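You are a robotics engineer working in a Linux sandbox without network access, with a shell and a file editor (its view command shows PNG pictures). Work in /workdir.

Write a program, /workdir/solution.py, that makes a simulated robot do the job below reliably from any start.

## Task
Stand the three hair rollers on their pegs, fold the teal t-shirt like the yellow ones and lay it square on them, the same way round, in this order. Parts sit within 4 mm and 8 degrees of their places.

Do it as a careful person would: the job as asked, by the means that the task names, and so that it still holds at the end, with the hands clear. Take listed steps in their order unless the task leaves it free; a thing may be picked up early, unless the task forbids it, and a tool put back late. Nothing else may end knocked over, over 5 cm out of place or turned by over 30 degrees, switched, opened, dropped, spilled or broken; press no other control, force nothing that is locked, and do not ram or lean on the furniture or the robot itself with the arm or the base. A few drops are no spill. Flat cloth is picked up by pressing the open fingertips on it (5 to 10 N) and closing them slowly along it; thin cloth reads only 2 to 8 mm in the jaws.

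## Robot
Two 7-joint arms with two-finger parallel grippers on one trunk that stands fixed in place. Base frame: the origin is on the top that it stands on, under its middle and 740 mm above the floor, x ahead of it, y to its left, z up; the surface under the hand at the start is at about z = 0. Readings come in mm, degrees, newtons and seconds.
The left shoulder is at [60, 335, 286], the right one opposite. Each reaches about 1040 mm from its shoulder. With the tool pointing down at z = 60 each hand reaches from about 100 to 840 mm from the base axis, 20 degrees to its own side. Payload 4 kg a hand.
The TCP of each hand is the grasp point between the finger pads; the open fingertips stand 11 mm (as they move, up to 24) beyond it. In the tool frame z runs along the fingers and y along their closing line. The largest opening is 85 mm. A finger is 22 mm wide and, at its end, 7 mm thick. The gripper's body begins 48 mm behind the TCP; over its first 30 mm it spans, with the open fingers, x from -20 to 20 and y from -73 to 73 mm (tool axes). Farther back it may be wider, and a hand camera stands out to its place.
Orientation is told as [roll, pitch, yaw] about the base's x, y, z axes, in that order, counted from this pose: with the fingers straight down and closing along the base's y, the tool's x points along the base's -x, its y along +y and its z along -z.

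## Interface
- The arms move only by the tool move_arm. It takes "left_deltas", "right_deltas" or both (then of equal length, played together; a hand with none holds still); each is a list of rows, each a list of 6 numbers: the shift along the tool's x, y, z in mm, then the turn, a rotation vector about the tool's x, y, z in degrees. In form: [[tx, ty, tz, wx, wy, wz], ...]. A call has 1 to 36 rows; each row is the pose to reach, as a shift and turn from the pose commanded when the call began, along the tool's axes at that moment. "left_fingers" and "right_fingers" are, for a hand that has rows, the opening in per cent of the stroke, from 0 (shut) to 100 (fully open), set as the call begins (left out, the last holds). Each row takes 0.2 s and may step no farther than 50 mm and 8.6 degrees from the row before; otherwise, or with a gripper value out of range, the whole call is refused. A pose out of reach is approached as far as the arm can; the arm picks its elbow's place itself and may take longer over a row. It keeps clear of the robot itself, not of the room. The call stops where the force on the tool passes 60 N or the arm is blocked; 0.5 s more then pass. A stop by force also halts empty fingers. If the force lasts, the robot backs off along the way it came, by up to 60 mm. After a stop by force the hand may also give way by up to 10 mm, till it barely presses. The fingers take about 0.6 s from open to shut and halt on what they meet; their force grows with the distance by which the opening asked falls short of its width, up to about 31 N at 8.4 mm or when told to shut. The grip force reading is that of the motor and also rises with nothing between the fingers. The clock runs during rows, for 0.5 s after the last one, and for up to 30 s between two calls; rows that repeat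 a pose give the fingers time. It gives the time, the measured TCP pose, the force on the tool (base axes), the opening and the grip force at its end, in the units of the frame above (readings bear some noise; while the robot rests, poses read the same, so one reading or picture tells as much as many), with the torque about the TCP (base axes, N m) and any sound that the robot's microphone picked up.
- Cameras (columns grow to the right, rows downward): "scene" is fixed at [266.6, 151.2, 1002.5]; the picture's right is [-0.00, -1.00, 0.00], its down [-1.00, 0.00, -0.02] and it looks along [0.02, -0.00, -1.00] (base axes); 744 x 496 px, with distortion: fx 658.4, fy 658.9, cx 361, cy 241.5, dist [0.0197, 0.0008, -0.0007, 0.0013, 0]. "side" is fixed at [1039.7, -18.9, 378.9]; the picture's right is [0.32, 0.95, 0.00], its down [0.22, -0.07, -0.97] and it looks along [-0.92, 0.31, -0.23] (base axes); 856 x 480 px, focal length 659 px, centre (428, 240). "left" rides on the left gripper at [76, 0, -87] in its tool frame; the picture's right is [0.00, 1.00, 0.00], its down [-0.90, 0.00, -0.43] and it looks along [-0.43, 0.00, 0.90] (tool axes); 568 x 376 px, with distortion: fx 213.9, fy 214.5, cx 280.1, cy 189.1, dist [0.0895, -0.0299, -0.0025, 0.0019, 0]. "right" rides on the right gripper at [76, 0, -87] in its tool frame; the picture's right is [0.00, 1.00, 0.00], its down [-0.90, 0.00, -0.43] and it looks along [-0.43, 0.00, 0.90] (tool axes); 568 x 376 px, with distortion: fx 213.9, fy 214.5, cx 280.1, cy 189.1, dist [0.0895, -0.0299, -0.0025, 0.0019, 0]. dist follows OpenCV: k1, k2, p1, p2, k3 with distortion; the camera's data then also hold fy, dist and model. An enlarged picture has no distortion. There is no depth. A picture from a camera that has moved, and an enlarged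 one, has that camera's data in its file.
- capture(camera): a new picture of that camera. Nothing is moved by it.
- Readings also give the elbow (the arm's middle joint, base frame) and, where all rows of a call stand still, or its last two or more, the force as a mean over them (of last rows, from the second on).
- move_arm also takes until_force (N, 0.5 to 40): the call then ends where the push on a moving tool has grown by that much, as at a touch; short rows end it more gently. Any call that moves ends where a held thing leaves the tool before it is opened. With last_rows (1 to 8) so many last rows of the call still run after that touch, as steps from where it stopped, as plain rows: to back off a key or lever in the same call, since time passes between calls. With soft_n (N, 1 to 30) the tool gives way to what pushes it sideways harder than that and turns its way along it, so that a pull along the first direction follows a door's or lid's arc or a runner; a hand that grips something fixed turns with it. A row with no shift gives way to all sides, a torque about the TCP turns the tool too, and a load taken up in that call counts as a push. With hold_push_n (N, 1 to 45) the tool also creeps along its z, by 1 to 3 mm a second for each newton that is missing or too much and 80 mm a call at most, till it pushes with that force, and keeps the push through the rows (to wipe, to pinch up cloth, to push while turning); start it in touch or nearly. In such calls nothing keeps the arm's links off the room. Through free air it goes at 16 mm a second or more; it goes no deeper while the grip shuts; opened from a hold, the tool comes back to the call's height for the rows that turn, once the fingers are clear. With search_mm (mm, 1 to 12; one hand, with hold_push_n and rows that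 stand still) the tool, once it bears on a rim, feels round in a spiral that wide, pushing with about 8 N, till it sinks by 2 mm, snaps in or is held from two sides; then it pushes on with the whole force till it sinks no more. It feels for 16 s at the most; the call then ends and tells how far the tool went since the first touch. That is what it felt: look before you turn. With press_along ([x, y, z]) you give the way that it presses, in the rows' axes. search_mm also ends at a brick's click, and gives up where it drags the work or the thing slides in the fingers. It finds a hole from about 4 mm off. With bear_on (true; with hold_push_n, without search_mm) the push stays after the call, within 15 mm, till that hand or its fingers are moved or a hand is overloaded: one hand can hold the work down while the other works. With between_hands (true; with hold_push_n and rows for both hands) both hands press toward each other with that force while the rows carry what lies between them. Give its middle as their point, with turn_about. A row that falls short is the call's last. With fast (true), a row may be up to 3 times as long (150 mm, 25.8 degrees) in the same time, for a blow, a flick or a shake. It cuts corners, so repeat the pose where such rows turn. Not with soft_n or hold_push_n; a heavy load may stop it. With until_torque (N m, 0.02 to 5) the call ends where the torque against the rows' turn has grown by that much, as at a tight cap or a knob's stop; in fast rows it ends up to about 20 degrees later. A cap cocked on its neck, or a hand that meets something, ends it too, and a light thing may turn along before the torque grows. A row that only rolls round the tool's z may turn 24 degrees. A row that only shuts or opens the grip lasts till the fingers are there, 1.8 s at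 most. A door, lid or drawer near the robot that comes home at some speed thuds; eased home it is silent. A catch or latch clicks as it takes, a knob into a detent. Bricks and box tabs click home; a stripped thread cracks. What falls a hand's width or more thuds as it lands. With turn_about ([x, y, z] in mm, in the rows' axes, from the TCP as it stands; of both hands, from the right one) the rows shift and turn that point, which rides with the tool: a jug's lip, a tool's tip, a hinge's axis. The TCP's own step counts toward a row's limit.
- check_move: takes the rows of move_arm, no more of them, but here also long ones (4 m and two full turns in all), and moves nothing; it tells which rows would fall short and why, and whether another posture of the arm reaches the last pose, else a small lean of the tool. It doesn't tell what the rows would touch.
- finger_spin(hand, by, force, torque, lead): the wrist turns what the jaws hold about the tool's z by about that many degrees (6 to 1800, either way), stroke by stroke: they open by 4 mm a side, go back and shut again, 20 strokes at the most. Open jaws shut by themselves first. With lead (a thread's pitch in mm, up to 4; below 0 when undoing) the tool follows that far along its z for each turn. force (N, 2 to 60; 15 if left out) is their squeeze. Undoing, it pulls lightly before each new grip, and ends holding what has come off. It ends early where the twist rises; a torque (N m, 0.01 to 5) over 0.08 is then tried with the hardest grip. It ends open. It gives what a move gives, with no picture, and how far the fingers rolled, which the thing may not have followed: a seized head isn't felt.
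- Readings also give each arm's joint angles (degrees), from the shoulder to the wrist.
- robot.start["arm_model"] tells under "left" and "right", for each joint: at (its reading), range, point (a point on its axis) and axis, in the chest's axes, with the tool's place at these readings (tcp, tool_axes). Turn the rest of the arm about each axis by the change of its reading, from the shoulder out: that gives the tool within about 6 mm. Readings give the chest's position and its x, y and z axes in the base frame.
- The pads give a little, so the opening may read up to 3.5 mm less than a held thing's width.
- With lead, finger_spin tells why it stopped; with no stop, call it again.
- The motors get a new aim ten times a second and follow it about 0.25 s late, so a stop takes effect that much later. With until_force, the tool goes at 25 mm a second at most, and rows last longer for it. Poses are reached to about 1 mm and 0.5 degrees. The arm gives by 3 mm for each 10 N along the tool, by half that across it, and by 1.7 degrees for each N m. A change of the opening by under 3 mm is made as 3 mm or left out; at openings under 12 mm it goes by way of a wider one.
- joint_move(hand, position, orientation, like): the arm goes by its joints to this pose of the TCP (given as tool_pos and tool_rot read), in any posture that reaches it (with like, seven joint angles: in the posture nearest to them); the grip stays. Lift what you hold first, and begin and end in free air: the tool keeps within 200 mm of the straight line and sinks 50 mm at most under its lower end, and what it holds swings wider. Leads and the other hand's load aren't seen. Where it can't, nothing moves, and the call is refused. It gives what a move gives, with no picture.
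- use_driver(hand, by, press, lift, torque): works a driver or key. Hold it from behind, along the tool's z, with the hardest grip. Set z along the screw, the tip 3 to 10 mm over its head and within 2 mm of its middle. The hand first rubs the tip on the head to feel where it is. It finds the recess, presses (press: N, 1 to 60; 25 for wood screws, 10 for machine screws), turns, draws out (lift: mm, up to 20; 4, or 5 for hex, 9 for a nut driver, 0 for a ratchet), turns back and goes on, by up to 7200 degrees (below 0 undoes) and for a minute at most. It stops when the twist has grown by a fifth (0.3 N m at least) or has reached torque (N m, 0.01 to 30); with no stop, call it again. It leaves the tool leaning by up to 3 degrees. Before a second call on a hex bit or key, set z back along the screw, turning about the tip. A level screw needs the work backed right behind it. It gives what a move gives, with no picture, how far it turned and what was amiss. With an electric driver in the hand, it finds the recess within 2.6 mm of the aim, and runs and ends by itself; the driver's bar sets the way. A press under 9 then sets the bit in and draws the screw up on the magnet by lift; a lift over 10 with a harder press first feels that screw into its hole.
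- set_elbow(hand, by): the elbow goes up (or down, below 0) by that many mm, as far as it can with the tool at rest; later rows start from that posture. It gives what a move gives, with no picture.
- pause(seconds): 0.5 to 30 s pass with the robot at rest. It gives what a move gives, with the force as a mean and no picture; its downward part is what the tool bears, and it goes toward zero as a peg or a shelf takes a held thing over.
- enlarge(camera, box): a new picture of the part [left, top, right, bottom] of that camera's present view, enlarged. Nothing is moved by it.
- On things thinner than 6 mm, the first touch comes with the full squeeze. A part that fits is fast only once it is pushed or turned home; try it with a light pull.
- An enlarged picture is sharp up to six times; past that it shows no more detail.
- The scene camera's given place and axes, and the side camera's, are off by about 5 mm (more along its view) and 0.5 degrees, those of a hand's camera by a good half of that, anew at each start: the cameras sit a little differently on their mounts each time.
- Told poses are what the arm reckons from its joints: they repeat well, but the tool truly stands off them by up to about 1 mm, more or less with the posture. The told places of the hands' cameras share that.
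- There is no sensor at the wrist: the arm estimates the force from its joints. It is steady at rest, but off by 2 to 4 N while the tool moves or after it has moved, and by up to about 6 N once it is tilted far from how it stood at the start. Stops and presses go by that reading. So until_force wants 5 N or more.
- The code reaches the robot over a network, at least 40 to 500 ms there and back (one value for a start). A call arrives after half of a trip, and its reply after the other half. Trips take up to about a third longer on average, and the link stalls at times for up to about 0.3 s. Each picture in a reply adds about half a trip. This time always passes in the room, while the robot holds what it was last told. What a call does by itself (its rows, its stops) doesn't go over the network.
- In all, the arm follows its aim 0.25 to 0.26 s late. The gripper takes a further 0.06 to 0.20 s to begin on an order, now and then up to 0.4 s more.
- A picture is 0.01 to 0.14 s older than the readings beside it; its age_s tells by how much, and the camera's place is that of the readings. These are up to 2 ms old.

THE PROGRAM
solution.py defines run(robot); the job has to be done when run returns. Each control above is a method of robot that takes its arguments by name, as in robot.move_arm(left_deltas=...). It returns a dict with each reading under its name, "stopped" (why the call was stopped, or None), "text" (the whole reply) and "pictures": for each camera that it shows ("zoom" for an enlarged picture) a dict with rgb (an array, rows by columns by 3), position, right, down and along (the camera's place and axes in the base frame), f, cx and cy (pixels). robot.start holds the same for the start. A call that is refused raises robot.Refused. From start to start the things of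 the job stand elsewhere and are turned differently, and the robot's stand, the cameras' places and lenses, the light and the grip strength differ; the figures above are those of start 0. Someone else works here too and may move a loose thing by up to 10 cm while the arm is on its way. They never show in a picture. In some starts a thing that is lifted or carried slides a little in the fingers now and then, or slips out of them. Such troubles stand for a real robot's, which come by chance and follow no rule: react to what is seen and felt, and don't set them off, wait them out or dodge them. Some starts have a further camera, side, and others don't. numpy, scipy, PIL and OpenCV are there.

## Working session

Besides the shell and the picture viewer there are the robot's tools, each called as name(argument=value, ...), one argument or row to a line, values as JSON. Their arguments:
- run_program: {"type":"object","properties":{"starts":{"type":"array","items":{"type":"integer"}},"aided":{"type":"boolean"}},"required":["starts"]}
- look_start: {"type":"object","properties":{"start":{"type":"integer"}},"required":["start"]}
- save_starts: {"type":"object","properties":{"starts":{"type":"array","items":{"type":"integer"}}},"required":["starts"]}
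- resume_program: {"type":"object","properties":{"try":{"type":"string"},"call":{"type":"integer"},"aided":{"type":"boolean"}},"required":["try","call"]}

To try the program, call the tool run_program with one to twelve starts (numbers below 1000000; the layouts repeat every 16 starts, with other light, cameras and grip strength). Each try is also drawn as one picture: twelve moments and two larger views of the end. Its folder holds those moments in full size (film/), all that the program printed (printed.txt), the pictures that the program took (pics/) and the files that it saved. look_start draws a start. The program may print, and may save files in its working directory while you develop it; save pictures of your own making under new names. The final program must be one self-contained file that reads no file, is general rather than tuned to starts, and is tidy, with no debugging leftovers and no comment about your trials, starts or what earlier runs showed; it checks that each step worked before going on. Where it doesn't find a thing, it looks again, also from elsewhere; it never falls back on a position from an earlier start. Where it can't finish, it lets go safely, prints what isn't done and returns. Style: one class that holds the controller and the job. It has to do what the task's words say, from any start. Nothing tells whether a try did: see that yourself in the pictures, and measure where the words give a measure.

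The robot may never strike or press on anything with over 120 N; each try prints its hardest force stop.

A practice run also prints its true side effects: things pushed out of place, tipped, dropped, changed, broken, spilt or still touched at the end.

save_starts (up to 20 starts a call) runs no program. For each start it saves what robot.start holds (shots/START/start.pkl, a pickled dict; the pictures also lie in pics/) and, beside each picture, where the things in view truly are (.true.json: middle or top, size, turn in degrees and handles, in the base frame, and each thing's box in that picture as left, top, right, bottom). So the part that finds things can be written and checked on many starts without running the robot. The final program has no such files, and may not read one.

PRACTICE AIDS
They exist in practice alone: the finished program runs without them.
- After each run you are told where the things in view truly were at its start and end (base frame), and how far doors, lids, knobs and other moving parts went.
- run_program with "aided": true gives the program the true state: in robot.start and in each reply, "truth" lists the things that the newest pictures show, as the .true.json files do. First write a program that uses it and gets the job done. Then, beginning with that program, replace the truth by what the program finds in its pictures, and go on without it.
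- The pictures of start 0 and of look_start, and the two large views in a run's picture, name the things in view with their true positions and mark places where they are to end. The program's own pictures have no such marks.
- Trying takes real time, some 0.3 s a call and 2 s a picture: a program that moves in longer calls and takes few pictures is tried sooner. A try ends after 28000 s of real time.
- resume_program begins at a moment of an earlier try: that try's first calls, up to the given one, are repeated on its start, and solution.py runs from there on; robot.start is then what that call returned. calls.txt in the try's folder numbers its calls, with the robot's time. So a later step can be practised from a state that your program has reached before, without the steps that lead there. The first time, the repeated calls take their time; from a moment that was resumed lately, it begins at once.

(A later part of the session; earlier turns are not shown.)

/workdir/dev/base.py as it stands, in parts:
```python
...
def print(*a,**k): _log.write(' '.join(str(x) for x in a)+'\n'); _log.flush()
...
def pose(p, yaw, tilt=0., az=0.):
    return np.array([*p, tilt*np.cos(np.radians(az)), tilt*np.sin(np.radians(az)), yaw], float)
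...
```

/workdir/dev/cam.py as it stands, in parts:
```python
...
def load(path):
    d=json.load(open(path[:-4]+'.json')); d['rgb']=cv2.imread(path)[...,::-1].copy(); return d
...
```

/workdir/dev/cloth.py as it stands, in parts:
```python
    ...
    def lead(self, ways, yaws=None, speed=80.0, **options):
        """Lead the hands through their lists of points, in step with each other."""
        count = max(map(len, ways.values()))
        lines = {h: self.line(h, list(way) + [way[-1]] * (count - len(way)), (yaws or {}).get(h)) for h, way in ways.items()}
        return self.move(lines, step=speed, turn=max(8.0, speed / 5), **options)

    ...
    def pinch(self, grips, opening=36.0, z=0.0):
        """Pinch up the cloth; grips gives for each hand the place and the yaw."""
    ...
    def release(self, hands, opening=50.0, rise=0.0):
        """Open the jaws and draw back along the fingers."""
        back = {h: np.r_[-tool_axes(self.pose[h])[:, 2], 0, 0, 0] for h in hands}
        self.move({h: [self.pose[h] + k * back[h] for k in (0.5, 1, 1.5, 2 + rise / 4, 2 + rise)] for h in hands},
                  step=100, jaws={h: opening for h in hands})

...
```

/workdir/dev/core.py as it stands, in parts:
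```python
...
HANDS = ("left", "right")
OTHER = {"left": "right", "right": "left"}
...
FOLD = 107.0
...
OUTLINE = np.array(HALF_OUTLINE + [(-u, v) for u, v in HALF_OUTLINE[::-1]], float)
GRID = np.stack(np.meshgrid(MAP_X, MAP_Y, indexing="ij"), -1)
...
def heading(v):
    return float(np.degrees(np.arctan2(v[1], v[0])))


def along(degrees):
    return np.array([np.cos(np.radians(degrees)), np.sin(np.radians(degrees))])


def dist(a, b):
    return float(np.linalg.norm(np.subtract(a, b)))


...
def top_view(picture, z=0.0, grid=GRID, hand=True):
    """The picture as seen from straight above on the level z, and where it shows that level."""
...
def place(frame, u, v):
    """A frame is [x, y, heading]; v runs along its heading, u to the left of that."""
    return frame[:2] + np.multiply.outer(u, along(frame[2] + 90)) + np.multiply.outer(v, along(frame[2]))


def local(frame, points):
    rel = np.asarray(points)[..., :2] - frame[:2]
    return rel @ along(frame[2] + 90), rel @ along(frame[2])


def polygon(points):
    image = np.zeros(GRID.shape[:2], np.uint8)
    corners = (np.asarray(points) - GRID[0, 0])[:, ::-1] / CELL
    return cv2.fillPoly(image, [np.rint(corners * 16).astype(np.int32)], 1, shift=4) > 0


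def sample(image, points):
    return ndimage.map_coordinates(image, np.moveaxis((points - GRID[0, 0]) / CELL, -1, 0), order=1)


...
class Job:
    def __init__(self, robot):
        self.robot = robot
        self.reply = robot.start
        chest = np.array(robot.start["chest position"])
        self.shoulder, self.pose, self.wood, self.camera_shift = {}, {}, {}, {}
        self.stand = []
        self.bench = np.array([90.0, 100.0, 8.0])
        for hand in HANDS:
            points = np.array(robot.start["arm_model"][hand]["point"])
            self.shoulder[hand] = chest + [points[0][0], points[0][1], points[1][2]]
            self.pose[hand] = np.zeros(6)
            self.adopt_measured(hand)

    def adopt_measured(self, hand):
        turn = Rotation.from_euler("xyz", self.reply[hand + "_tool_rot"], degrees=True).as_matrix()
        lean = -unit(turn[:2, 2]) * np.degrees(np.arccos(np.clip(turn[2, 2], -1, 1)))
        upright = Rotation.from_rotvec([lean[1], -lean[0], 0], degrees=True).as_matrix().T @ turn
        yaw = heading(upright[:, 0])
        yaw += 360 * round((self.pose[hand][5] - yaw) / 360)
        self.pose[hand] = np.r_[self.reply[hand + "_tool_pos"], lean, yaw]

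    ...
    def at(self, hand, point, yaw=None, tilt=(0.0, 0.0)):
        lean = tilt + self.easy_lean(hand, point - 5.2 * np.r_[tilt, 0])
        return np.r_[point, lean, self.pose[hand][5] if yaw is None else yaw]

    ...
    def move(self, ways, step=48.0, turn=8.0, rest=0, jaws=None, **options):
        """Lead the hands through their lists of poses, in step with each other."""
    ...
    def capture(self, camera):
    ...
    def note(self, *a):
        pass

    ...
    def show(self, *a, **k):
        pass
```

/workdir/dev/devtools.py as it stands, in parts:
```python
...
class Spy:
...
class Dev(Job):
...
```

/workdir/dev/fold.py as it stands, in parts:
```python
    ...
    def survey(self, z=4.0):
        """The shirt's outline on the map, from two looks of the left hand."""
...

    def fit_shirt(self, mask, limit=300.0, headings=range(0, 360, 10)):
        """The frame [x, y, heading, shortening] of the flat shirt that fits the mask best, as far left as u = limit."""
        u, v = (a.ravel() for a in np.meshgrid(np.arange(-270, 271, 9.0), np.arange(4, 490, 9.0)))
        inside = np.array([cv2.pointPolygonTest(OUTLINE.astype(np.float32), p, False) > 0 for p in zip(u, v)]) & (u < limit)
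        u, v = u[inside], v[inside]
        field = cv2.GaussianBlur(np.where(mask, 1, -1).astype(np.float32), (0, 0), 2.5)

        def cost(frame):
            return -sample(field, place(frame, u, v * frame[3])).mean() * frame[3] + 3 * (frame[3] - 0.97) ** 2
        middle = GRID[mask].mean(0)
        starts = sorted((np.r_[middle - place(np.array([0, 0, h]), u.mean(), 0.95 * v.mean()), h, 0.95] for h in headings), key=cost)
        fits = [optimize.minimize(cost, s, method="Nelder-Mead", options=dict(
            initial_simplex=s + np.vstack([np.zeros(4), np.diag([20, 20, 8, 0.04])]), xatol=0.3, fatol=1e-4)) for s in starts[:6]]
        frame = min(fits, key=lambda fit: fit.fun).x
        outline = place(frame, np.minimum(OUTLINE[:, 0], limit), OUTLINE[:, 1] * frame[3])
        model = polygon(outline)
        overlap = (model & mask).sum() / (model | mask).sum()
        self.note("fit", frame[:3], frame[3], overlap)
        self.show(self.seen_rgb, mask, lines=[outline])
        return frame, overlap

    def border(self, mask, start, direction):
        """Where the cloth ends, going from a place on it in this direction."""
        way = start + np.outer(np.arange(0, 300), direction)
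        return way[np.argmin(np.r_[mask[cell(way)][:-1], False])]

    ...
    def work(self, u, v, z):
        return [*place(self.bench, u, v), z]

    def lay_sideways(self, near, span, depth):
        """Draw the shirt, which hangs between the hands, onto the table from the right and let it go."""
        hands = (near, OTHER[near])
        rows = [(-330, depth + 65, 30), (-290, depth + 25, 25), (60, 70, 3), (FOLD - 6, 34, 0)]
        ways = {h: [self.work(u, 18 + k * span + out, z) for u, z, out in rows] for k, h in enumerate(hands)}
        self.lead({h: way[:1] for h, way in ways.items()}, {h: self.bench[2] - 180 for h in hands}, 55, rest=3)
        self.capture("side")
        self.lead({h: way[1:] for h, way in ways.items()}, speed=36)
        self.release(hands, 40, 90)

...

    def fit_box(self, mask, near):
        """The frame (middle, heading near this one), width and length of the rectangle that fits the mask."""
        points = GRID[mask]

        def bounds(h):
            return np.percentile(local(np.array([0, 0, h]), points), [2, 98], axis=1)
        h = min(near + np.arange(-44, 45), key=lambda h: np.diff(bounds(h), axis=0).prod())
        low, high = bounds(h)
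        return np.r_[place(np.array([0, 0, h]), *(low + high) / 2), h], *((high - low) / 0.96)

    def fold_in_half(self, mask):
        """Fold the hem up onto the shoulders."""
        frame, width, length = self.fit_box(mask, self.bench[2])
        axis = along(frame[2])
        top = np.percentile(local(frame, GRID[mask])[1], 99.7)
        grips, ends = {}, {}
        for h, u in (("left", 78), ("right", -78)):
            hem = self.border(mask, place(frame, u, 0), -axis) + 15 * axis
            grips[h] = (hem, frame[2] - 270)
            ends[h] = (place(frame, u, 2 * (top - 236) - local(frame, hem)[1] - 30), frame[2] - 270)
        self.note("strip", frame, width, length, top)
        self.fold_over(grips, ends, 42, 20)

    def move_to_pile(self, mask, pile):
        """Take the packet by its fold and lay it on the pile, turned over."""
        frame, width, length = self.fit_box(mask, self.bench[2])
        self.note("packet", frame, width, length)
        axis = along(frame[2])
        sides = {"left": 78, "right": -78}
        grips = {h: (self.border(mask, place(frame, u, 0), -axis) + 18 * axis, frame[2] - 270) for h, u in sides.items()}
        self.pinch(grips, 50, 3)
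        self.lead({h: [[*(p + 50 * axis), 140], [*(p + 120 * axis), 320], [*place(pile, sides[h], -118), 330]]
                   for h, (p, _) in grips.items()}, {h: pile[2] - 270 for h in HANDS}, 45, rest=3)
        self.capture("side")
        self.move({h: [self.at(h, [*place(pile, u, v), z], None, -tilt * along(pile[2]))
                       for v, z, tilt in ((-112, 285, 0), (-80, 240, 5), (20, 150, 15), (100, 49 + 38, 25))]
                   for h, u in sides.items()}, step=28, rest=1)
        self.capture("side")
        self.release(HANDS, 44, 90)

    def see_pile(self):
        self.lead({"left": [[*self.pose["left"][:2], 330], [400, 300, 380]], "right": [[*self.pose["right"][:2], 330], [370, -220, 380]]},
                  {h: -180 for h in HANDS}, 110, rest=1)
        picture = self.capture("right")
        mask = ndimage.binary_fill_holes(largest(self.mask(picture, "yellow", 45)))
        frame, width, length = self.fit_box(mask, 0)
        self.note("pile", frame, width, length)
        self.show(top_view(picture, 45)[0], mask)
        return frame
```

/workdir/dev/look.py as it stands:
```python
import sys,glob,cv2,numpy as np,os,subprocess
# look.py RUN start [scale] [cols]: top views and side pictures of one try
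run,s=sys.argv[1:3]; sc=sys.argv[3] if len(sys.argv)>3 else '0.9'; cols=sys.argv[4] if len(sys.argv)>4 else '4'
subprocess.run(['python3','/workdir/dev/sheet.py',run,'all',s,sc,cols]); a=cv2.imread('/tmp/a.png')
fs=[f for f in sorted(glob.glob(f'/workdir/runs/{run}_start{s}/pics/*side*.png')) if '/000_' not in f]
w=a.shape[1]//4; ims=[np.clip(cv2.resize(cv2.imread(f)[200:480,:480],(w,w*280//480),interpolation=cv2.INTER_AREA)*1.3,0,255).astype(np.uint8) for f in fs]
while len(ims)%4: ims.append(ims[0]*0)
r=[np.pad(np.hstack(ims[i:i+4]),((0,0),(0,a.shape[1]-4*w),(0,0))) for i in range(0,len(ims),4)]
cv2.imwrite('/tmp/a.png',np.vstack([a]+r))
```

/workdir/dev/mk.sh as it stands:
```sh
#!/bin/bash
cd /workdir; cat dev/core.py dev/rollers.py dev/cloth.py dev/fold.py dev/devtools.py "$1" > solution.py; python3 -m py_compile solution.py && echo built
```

View /tmp/a.png

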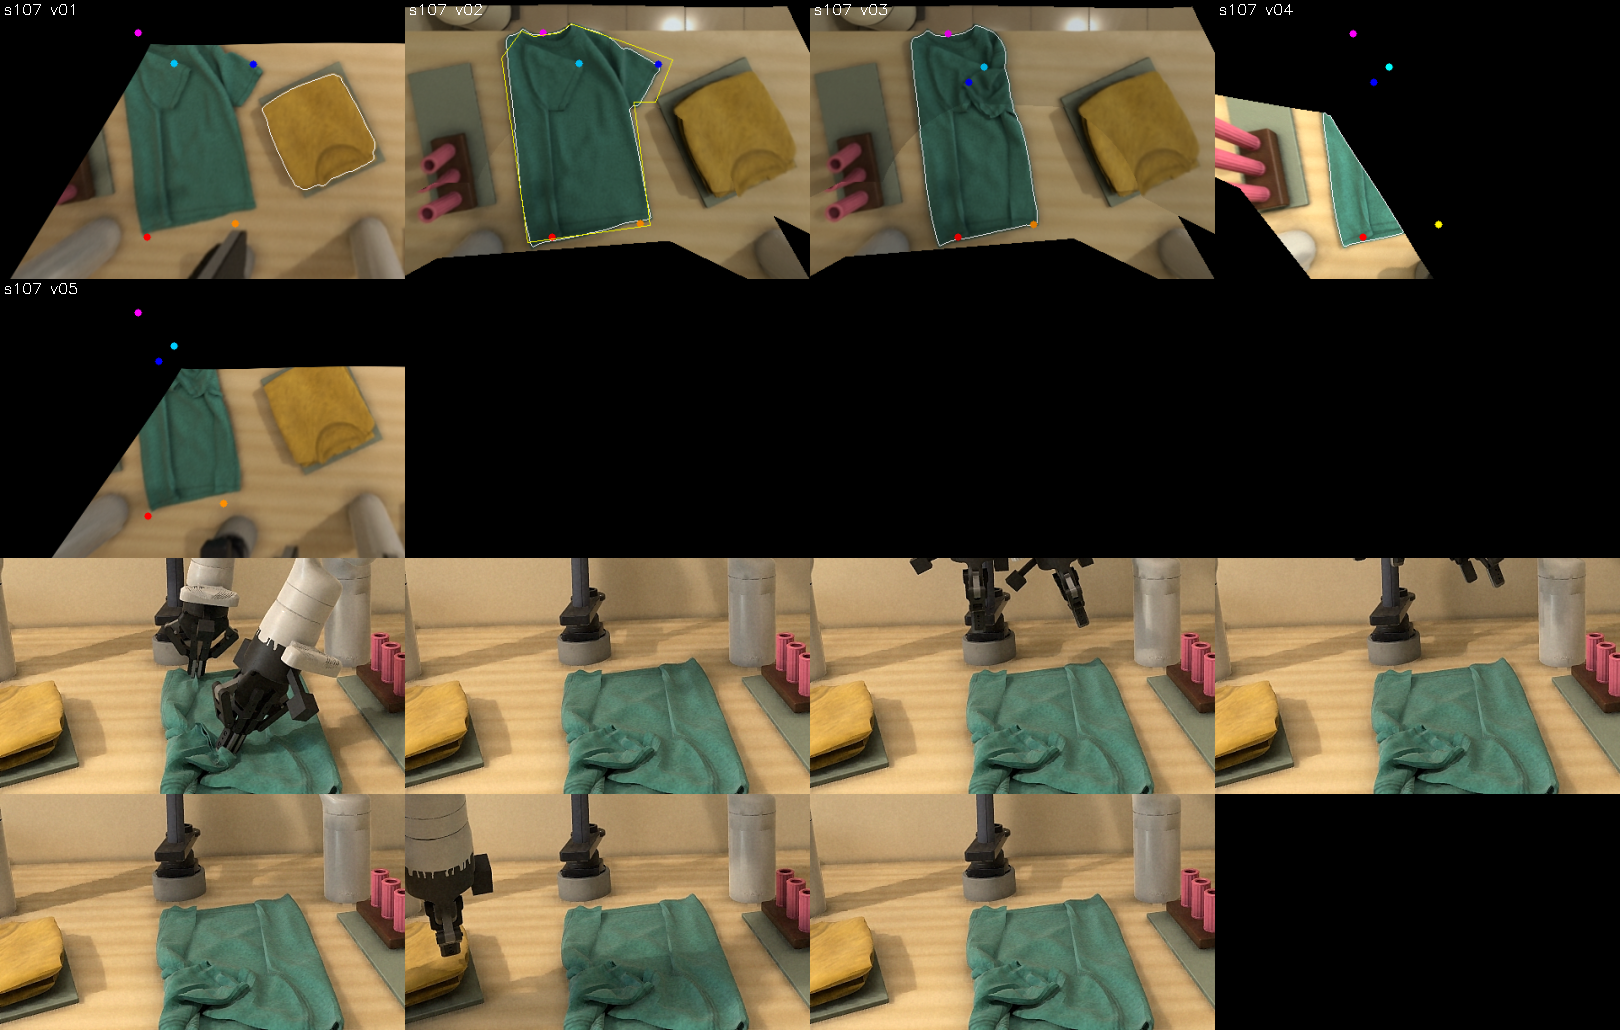

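```bash
cd /workdir; python3 - <<'E'
s=open('dev/fold.py').read()
a=s.index('    def fit_shirt'); b=s.index('    def border')
s=s[:a]+'''    def fit_shirt(self, mask, limit=300.0):
        """The frame [x, y, heading, shortening] of the flat shirt that fits the mask best, its side on the left folded at limit."""
        u, v = (a.ravel() for a in np.meshgrid(np.arange(-270, 271, 9.0), np.arange(4, 490, 9.0)))
        inside = np.array([cv2.pointPolygonTest(OUTLINE.astype(np.float32), p, False) > 0 for p in zip(u, v)]) & (u < limit)
        u, v = u[inside], v[inside]
        field = cv2.GaussianBlur(np.where(mask, 1, -1).astype(np.float32), (0, 0), 2.5)

        def cost(frame):
            return -sample(field, place(frame, u * self.outwards(frame), v * frame[3])).mean() * frame[3] + 3 * (frame[3] - 0.97) ** 2
        middle = GRID[mask].mean(0)
        starts = sorted((np.r_[middle - place(f, u.mean() * self.outwards(f), 0.95 * v.mean()), f[2], 0.95]
                         for f in np.outer(np.arange(0, 360, 10), [0, 0, 1])), key=cost)
        fits = [optimize.minimize(cost, s, method="Nelder-Mead", options=dict(
            initial_simplex=s + np.vstack([np.zeros(4), np.diag([20, 20, 8, 0.04])]), xatol=0.3, fatol=1e-4)) for s in starts[:6]]
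        frame = min(fits, key=lambda fit: fit.fun).x
        outline = place(frame, np.minimum(OUTLINE[:, 0], limit) * self.outwards(frame), OUTLINE[:, 1] * frame[3])
        model = polygon(outline)
        overlap = (model & mask).sum() / (model | mask).sum()
        self.note("fit", frame[:3], frame[3], overlap)
        self.show(self.seen_rgb, mask, lines=[outline])
        return frame, overlap

    def outwards(self, frame):
        """1 if the frame's heading leads away from the robot, else -1."""
        return 1 if along(frame[2]) @ along(self.bench[2]) > 0 else -1

'''+s[b:]
a=s.index('    def lay_sideways'); b=s.index('    def fit_box')
s=s[:a]+'''    def pair(self, near, span, rows, middle=250.0):
        """Ways for two hands that hold the shirt along the bench; each row is u, height and a shift away from the robot."""
        return {h: [self.work(u, middle + end * span / 2 + out, z) for u, z, out in rows] for h, end in ((near, -1), (OTHER[near], 1))}

    def lift_side(self, mask, frame, turn=False):
        """Lift the shirt by both ends of the fold line on the right, and draw that taut; gives its length."""
        axis, side = along(frame[2]), -FOLD * self.outwards(frame)
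        hem = self.border(mask, place(frame, side, 150), -axis) + 20 * axis
        top = self.border(mask, place(frame, side, 300), axis) - 22 * axis
        near, far = (hem, top)[::self.outwards(frame)]
        yaw = heading(far - near) - 180
        self.pinch({"right": (near, yaw), "left": (far, yaw - 180 * turn)}, 32)
        ways = self.pair("right", dist(near, far), [(-100, 430, 50)])
        self.lead({"right": [[*near, 150], *ways["right"]], "left": [[*far, 150], *ways["left"]]},
                  {"right": self.bench[2] - 180, "left": self.bench[2] - 180 - 180 * turn}, 60)
        self.lead(self.pair("right", 500, [(-100, 430, 50)]), speed=20, until_force=5)
        span = dist(self.pose["left"][:3], self.pose["right"][:3])
        self.note("span", span)
        return span - 8

    def lay_sideways(self, near, span, depth=375.0):
        """Draw the shirt, which hangs between the hands, onto the table from the right and let it go."""
        out = 30 if near == "right" else 120
        self.lead(self.pair(near, span, [(-310, depth + 65, out)]), speed=55, rest=3)
        self.lead(self.pair(near, span, [(-270, depth + 25, out - 5), (-110, depth - 140, 15), (60, 70, 3), (FOLD - 6, 34, 0)]), speed=36)
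        self.release(HANDS, 40, 90)

    def turn_round(self, span):
        """Turn the hanging shirt by half a turn, so that the left hand becomes the near one."""
        middle = place(self.bench, -90, 320)
        ways = {h: [self.at(h, [*(middle + end * span / 2 * along(self.bench[2] + a)), 460], self.pose[h][5] + a * share)
                    for a in range(0, 181, 15)] for h, end, share in (("right", -1, 0.85), ("left", 1, 1.0))}
        self.move(ways, step=70, turn=18)

    def lay_strip(self, span):
        """Draw the far side of the hanging shirt onto the table and lay the middle back over it, with the near side under."""
        self.lead(self.pair("right", span, [(-200, 440, 30)]), speed=55, rest=3)
        self.lead(self.pair("right", span, [(-160, 400, 25), (30, 285, 15), (FOLD + 35, 220, 10)]), speed=30, rest=2)
        self.capture("side")
        self.lead(self.pair("right", span, [(FOLD - 20, 215, 5), (30, 185, 0), (-50, 110, 0), (-FOLD + 12, 40, 0)]), speed=26, rest=1)
        self.capture("side")
        self.release(HANDS, 40, 90)

'''+s[b:]
a=s.index('    def fold_in_half'); b=s.index('    def see_pile')
s=s[:a]+'''    def move_to_pile(self, mask, pile):
        """Lift the strip by its middle, so that it hangs folded in half, and lay it on the pile."""
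        frame, width, length = self.fit_box(mask, self.bench[2])
        collar = np.percentile(local(frame, GRID[mask])[1], 0.3)
        self.note("strip", frame, width, length, collar)
        sides = {"left": 78, "right": -78}
        grips = {h: (place(frame, u, collar + 242), frame[2] - 270) for h, u in sides.items()}
        self.pinch(grips, 50, 1)
        self.lead({h: [[*p, 150], [*p, 320]] for h, (p, _) in grips.items()}, speed=32)
        self.capture("side")
        self.lead({h: [[*place(pile, u, -135), 320]] for h, u in sides.items()}, {h: pile[2] - 270 for h in HANDS}, 45, rest=3)
        self.move({h: [self.at(h, [*place(pile, u, v), z], None, -tilt * along(pile[2]))
                       for v, z, tilt in ((-120, 285, 0), (-70, 235, 5), (30, 150, 15), (105, 49 + 38, 25))]
                   for h, u in sides.items()}, step=28, rest=1)
        self.capture("side")
        self.release(HANDS, 44, 90)

'''+s[b:]
open('dev/fold.py','w').write(s)
E
sed -i 's/self.bench = np.array(\[90.0, 100.0, 8.0\])/self.bench = np.array([75.0, 75.0, 7.0])/' dev/core.py
cat > dev/x3.py <<'E'

L, R = HANDS
def run(robot):
    j = Dev(Spy(robot))
    for h in HANDS: j.pose[h][5] = -180; j.adopt_measured(h)
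    pile = j.see_pile()
    m = j.survey(); f, q = j.fit_shirt(m, FOLD)
    span = j.lift_side(m, f, True); j.turn_round(span); j.capture('side'); j.lay_sideways(L, span)
    m = j.survey(); f, q = j.fit_shirt(m, FOLD)
    j.lay_sideways(R, j.lift_side(m, f))
    m = j.survey(); f, q = j.fit_shirt(m, FOLD)
    j.lay_strip(j.lift_side(m, f))
    m = j.survey(8); j.show(j.seen_rgb, m); j.capture('side')
    j.move_to_pile(m, pile)
    j.lead({"left": [[*j.pose["left"][:2], 330], [400, 300, 380]], "right": [[*j.pose["right"][:2], 330], [320, -220, 380]]}, {h: -180 for h in HANDS}, 110, rest=1)
    p = j.capture(R); j.show(top_view(p, 60)[0]); j.capture('side')
E
dev/mk.sh dev/x3.py
```

```text
built
```

resume_program(
  try="runs/015_start107",
  call=123,
  aided=true,
)

```text
start 107: the program ran to its end; ended at 364 s after 60 calls; force stops 0; side effects: none; picture: runs/018_start107/film.png
truly, at the start (base frame, mm): roller stand middle [240.0, 382.0, 39.0], turned 101.0 degrees; hair roller middle [368.0, 371.0, 39.0], turned 101.0 degrees; hair roller middle [388.0, 447.0, 39.0], turned 101.0 degrees; hair roller middle [441.0, 397.0, 39.0], turned 101.0 degrees; teal t-shirt middle [335.0, 81.0, 35.0], its own corners (two of the hem, then the upper outer ends) [[360.0, 21.0, 1.0], [313.0, 72.0, 1.0], [347.0, 187.0, 2.0], [375.0, 105.0, 1.0]], the middle of its top edge [356.0, 96.0, 78.0], 17% lying open; folded yellow t-shirt middle [327.0, -210.0, 39.0], turned 116.0 degrees; folded yellow t-shirt middle [320.0, -219.0, 18.0], turned 114.0 degrees; linen board middle [324.0, -215.0, 4.0], turned 115.0 degrees; roller board middle [311.0, 396.0, 4.0], turned 101.0 degrees
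truly, at the end (base frame, mm): roller stand middle [240.0, 382.0, 39.0], turned 101.0 degrees; hair roller middle [187.0, 373.0, 59.0], turned 132.0 degrees; hair roller middle [240.0, 382.0, 59.0], turned 96.0 degrees; hair roller middle [293.0, 392.0, 59.0], turned 106.0 degrees; teal t-shirt middle [327.0, -213.0, 60.0], its own corners (two of the hem, then the upper outer ends) [[213.0, -205.0, 52.0], [287.0, -328.0, 53.0], [302.0, -344.0, 58.0], [271.0, -245.0, 60.0]], the middle of its top edge [206.0, -236.0, 49.0], 33% lying open; folded yellow t-shirt middle [327.0, -210.0, 39.0], turned 116.0 degrees; folded yellow t-shirt middle [320.0, -219.0, 18.0], turned 114.0 degrees; linen board middle [324.0, -215.0, 4.0], turned 115.0 degrees; roller board middle [311.0, 396.0, 4.0], turned 101.0 degrees
```

```bash
cd /workdir; cat runs/018_start107/log.txt | grep -v capture | cut -c1-260; python3 dev/look.py 018 107
```

```text
#1 move n=7 t=232.7 dt=2.9 real=1 L 399,299,379 F-1,2,0 w85.3 E105,342 J-8,6,-14,87,2,90,-7 R 370,-220,380 F-1,-1,-1 w85.3 E101,-321 J19,6,0,87,0,92,-19 
pile [326.0, -209.9, 25.0] 198.76 216.84
view 1 
#3 move n=5 t=234.7 dt=2.0 real=1 L 408,129,399 F0,1,0 w85.3 E160,319 J10,14,-27,75,6,93,-36 R 329,-301,380 F1,0,2 w85.3 E94,-329 J11,4,6,90,-0,100,-6 
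#5 move n=3 t=236.3 dt=1.6 real=1 L 249,109,300 F0,2,-1 w85.3 E112,318 J20,8,-33,102,4,81,-54 
fit [95.9, 121.0, 8.1] 0.96 0.92
view 2 
#7 move n=9 t=241.3 dt=5.0 real=5 L 529,74,48 F-0,2,-0 w32.5 E429,341 J-0,62,-58,85,56,65,104 R 139,19,50 F1,-2,-0 w31.6 E157,-124 J66,33,-14,122,17,26,-86 
#8 move n=2 t=242.3 dt=1.0 real=4 L 529,74,26 F-1,3,8 w32.5 E435,336 J0,64,-56,86,57,62,102 R 139,19,25 F-1,-3,8 w31.9 E159,-102 J68,36,-12,123,19,22,-87 
#9 move n=6 t=248.9 dt=6.6 real=29 L 528,74,27 F-1,2,3 w3.2 E434,338 J0,63,-56,86,57,62,102 R 139,19,27 F-0,-2,2 w4.3 E157,-103 J68,36,-12,123,19,22,-87 
#10 move n=10 t=251.5 dt=2.6 real=11 L 579,37,429 F-0,1,-2 w2.9 E337,290 J10,42,-66,39,47,102,125 R 190,-13,430 F0,-1,-3 w4.3 E93,-298 J51,6,-19,78,2,98,-63 
#11 move n=4 t=253.2 dt=1.7 real=6 L 596,37,430 F-2,2,-1 w2.9 E339,291 J10,43,-66,38,47,100,127 R 172,-14,430 F4,1,-0 w4.1 E89,-302 J52,6,-20,78,2,99,-66 stopped in row 2 (right hand): the force on the tool changed by as much as was asked; the commanded pose n
span 426.85
#12 move n=13 t=258.0 dt=4.8 real=17 L 198,-1,457 F3,2,-1 w2.9 E-70,104 J-62,-38,-65,72,-40,117,-27 R 610,51,462 F-6,-2,-1 w4.1 E283,-234 J25,36,-29,37,22,83,117 
#14 move n=9 t=260.6 dt=2.6 real=10 L 274,-213,438 F2,2,-1 w2.9 E51,37 J-91,-43,-98,39,-57,109,-52 R 687,-161,441 F-4,1,-1 w4.1 E303,-316 J5,36,-29,39,21,86,137 
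#15 move n=20 t=265.9 dt=5.3 real=24 L 106,181,32 F1,2,1 w2.9 E-33,44 J-75,-45,-129,138,-41,43,-26 R 518,230,34 F-3,-4,1 w4.1 E347,-57 J44,71,-23,38,24,68,101 
#16 move n=5 t=268.7 dt=2.8 real=12 L 116,145,116 F1,2,-0 w40.0 E-57,111 J-65,-35,-117,127,-25,61,-40 R 512,224,125 F-1,0,0 w40.0 E333,-70 J44,64,-24,36,23,76,101 
#17 move n=11 t=272.9 dt=4.2 real=3 L 411,131,399 F-1,3,-1 w85.3 E100,169 J-109,-22,-111,74,-21,97,-6 R 330,-300,381 F1,-0,-2 w85.3 E91,-307 J47,5,45,91,-2,100,-2 
#19 move n=3 t=274.5 dt=1.6 real=1 L 251,110,298 F1,1,-1 w85.3 E15,218 J-75,-16,-106,102,-12,83,-28 
fit [547.7, 141.2, 185.0] 0.97 0.94
view 3 
#21 move n=5 t=277.3 dt=2.8 real=2 L 545,35,48 F-0,3,-0 w32.5 E264,29 J-127,-59,-131,78,-46,64,-3 R 132,-4,49 F0,1,-1 w32.8 E80,-115 J86,31,12,127,-15,24,-57 
#22 move n=2 t=278.4 dt=1.1 real=2 L 545,35,25 F-2,2,6 w32.8 E269,24 J-127,-61,-131,78,-48,62,-2 R 133,-3,26 F0,-0,3 w32.8 E90,-94 J84,34,10,128,-17,19,-55 
#23 move n=6 t=284.9 dt=6.5 real=29 L 545,34,27 F0,2,2 w3.5 E268,24 J-127,-61,-131,78,-48,62,-2 R 132,-3,27 F0,-1,-0 w3.5 E88,-95 J84,34,10,128,-17,20,-56 
#24 move n=10 t=287.6 dt=2.7 real=12 L 590,39,429 F2,2,-2 w3.5 E237,130 J-135,-39,-123,40,-39,99,-18 R 181,-13,430 F-0,0,-4 w3.5 E67,-286 J88,6,23,78,-2,100,-59 
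#25 move n=4 t=289.1 dt=1.5 real=6 L 603,40,430 F-1,2,-0 w3.5 E239,131 J-135,-39,-123,40,-40,97,-18 R 168,-14,431 F3,0,-1 w3.5 E66,-292 J90,5,21,79,-1,100,-62 stopped in row 2 (right hand): the force on the tool changed by as much as was asked; the commanded p
span 438.54
#26 move n=7 t=291.1 dt=2.0 real=7 L 604,-172,440 F1,2,-1 w3.5 E200,78 J-122,-42,-125,40,-47,75,-32 R 176,-224,440 F1,0,-1 w3.5 E55,-521 J87,-27,18,100,10,103,-61 
#27 move n=20 t=295.9 dt=4.8 real=20 L 524,233,34 F-1,0,-0 w2.9 E313,109 J-142,-52,-131,99,-49,52,25 R 96,179,34 F1,-0,-0 w3.2 E86,-54 J86,41,5,107,-24,20,-54 
#28 move n=5 t=298.1 dt=2.2 real=7 L 523,233,127 F0,2,0 w40.9 E270,118 J-138,-44,-124,95,-40,63,18 R 102,157,123 F-2,-2,0 w40.3 E71,-125 J88,29,10,108,-20,31,-57 
#29 move n=9 t=301.1 dt=3.0 real=2 L 409,131,400 F0,3,1 w84.7 E100,172 J-109,-22,-112,74,-20,97,-7 R 329,-300,380 F1,-1,0 w85.3 E93,-311 J41,4,38,91,-2,100,-2 
#31 move n=3 t=302.6 dt=1.5 real=1 L 249,110,300 F-0,2,-0 w84.7 E22,230 J-77,-14,-110,102,-10,83,-31 
fit [538.8, 145.4, 186.2] 0.97 0.93
view 4 
#33 move n=5 t=306.0 dt=3.4 real=2 L 526,36,49 F0,2,-1 w31.9 E252,30 J-125,-57,-131,82,-46,62,-4 R 127,-7,49 F-2,-0,0 w32.5 E80,-118 J86,30,11,128,-15,23,-57 
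#34 move n=2 t=307.0 dt=1.0 real=2 L 526,36,26 F-2,3,5 w31.9 E259,28 J-126,-59,-133,82,-46,59,-3 R 127,-7,25 F-0,-0,6 w32.5 E89,-95 J84,34,9,128,-16,19,-56 
#35 move n=6 t=314.4 dt=7.4 real=41 L 526,37,27 F1,3,1 w4.3 E259,27 J-126,-59,-133,82,-46,60,-4 R 128,-6,27 F-0,-1,-1 w4.1 E89,-97 J84,34,9,129,-16,19,-55 
#36 move n=10 t=317.0 dt=2.6 real=11 L 584,37,429 F-1,2,-2 w4.3 E239,131 J-135,-39,-124,38,-38,101,-19 R 186,-12,430 F1,-1,-1 w4.1 E69,-290 J86,5,20,79,-2,98,-59 
#37 move n=4 t=318.8 dt=1.8 real=7 L 603,39,429 F-2,3,-2 w4.3 E243,133 J-136,-39,-124,39,-40,98,-17 R 167,-15,430 F3,-1,-2 w3.5 E68,-294 J87,5,18,79,-1,99,-62 stopped in row 3 (right hand): the force on the tool changed by as much as was asked; the commanded p
span 439.33
#38 move n=5 t=320.4 dt=1.6 real=6 L 592,-63,440 F-1,2,-3 w4.3 E214,103 J-127,-40,-122,39,-44,90,-26 R 163,-115,440 F3,1,-2 w3.5 E59,-402 J85,-10,16,91,3,100,-62 
#39 move n=18 t=324.2 dt=3.8 real=14 L 530,275,221 F0,3,-0 w4.3 E250,163 J-142,-36,-123,87,-31,73,16 R 104,206,229 F1,-1,-2 w3.5 E79,-158 J86,24,8,94,-18,48,-61  right hand out of reach, approached as far as the arm can: row 16 (row 16: the arm would meet the 
#41 move n=19 t=328.8 dt=4.6 real=16 L 550,37,39 F-0,2,0 w4.3 E271,32 J-128,-59,-133,78,-45,62,-5 R 121,-15,40 F0,1,1 w3.5 E84,-114 J85,31,8,130,-12,19,-60 
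#43 move n=5 t=331.2 dt=2.4 real=6 L 550,37,132 F0,2,-0 w40.3 E250,52 J-127,-52,-129,73,-40,72,-9 R 121,-16,132 F-0,0,-1 w39.7 E65,-205 J90,17,14,125,-6,38,-65 
#44 move n=7 t=333.8 dt=2.6 real=2 L 411,129,399 F2,2,-1 w85.3 E101,182 J-111,-20,-116,74,-18,96,-9 R 331,-300,379 F1,-1,-1 w85.3 E92,-307 J46,5,45,91,-2,99,-1 
#46 move n=3 t=336.2 dt=2.4 real=1 L 251,108,299 F-1,4,-2 w85.3 E34,242 J-83,-12,-118,101,-8,82,-34 
view 5 
strip [319.9, 95.9, 8.0] 209.99 464.48 -235.67
#49 move n=5 t=339.9 dt=3.7 real=2 L 316,173,49 F2,2,-2 w50.5 E192,157 J-132,-31,-152,132,-36,24,92 R 337,20,49 F-1,-0,0 w49.9 E109,-23 J82,47,48,107,-47,49,-91 
#50 move n=2 t=340.9 dt=1.0 real=3 L 317,173,25 F-0,4,4 w50.5 E220,153 J-136,-34,-157,133,-41,19,96 R 337,21,25 F-0,0,4 w50.5 E119,-14 J81,49,46,107,-50,46,-89 
#51 move n=6 t=347.6 dt=6.7 real=37 L 317,172,29 F1,1,3 w6.1 E214,151 J-135,-34,-156,133,-40,20,96 R 338,21,29 F2,1,3 w6.1 E118,-16 J81,49,46,107,-49,46,-90 
#52 move n=10 t=350.2 dt=2.6 real=14 L 316,173,320 F-2,5,1 w6.1 E68,262 J-111,-8,-132,98,-5,84,62 R 338,18,320 F4,-4,-4 w6.1 E65,-136 J91,27,64,83,-24,85,-110 
#54 move n=13 t=353.7 dt=3.5 real=16 L 174,-198,318 F-0,2,-0 w6.1 E50,113 J-92,-31,-147,68,-26,83,8 R 238,-337,319 F1,0,0 w4.9 E113,-275 J53,10,65,108,-3,99,-50 
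#55 move n=15 t=357.4 dt=3.7 real=27 L 391,-96,86 F-1,2,-1 w6.1 E256,48 J-128,-54,-150,74,-45,78,53 R 455,-235,86 F0,-2,0 w4.9 E319,-112 J41,53,46,87,-26,78,-55 
#57 move n=5 t=360.4 dt=3.0 real=12 L 426,-79,169 F0,2,-1 w44.1 E263,75 J-132,-50,-148,65,-42,90,49 R 490,-218,169 F2,-1,-2 w43.5 E313,-129 J40,50,47,74,-23,92,-59 
#58 move n=8 t=363.6 dt=3.2 real=3 L 401,298,380 F1,3,-1 w44.1 E115,206 J-119,-18,-101,85,-16,94,17 R 321,-220,379 F1,-2,-1 w43.5 E92,-293 J57,6,39,90,-3,99,-18 
view 6 
```

View /tmp/a.png

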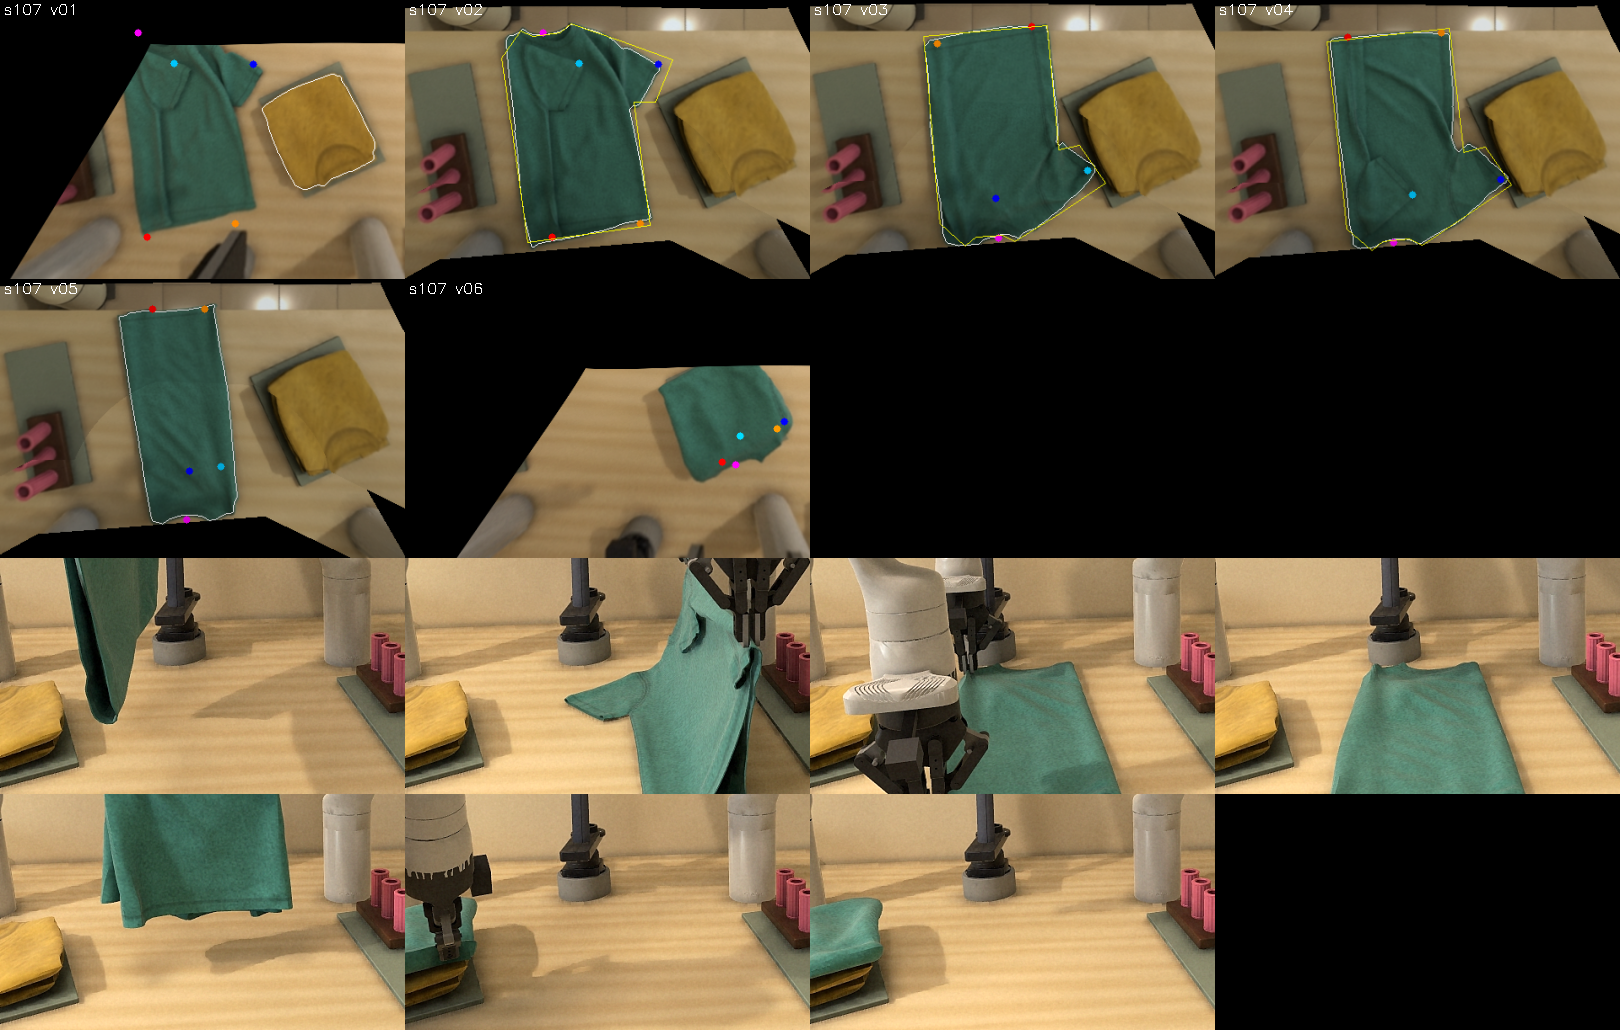

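```bash
cd /workdir; python3 - <<'E'
import cv2,glob,numpy as np,pickle
print(pickle.load(open('runs/018_start107/v06.pkl','rb'))['truth'])
d='runs/018_start107/pics/'
fs=sorted(glob.glob(d+'*.png'))
def crop(f,b,s): 
    im=cv2.imread(f); return cv2.resize(im[b[1]:b[3],b[0]:b[2]],s,interpolation=cv2.INTER_CUBIC)
S=[f for f in fs if 'side' in f]; Lf=[f for f in fs if 'left' in f]; R=[f for f in fs if 'right' in f]
a=np.hstack([crop(Lf[k],(170,60,400,220),(520,360)) for k in (3,5,7)])
F=sorted(glob.glob('runs/018_start107/film/*'))[-1]; print(cv2.imread(F).shape)
b=np.hstack([crop(R[-1],(150,0,410,180),(520,360)),crop(S[-1],(0,300,230,460),(520,360)),cv2.resize(cv2.imread(F),(520,360))])
cv2.imwrite('/tmp/a.png',np.clip(np.vstack([a,b])*1.4,0,255).astype(np.uint8))
E
```

```text
{'name': 'teal t-shirt', 'centre': [327.0, -213.0, 60.0], 'corners': [[470.0, -261.0, 55.0], [379.0, -65.0, 70.0], [173.0, -144.0, 54.0], [288.0, -361.0, 49.0]], 'top_z': 84.0, 'own_corners': [[213.0, -205.0, 52.0], [287.0, -328.0, 53.0], [302.0, -344.0, 58.0], [271.0, -245.0, 60.0]], 'lies_open': 0.33, 'neck': [206.0, -236.0, 49.0]}
(400, 640, 3)
```

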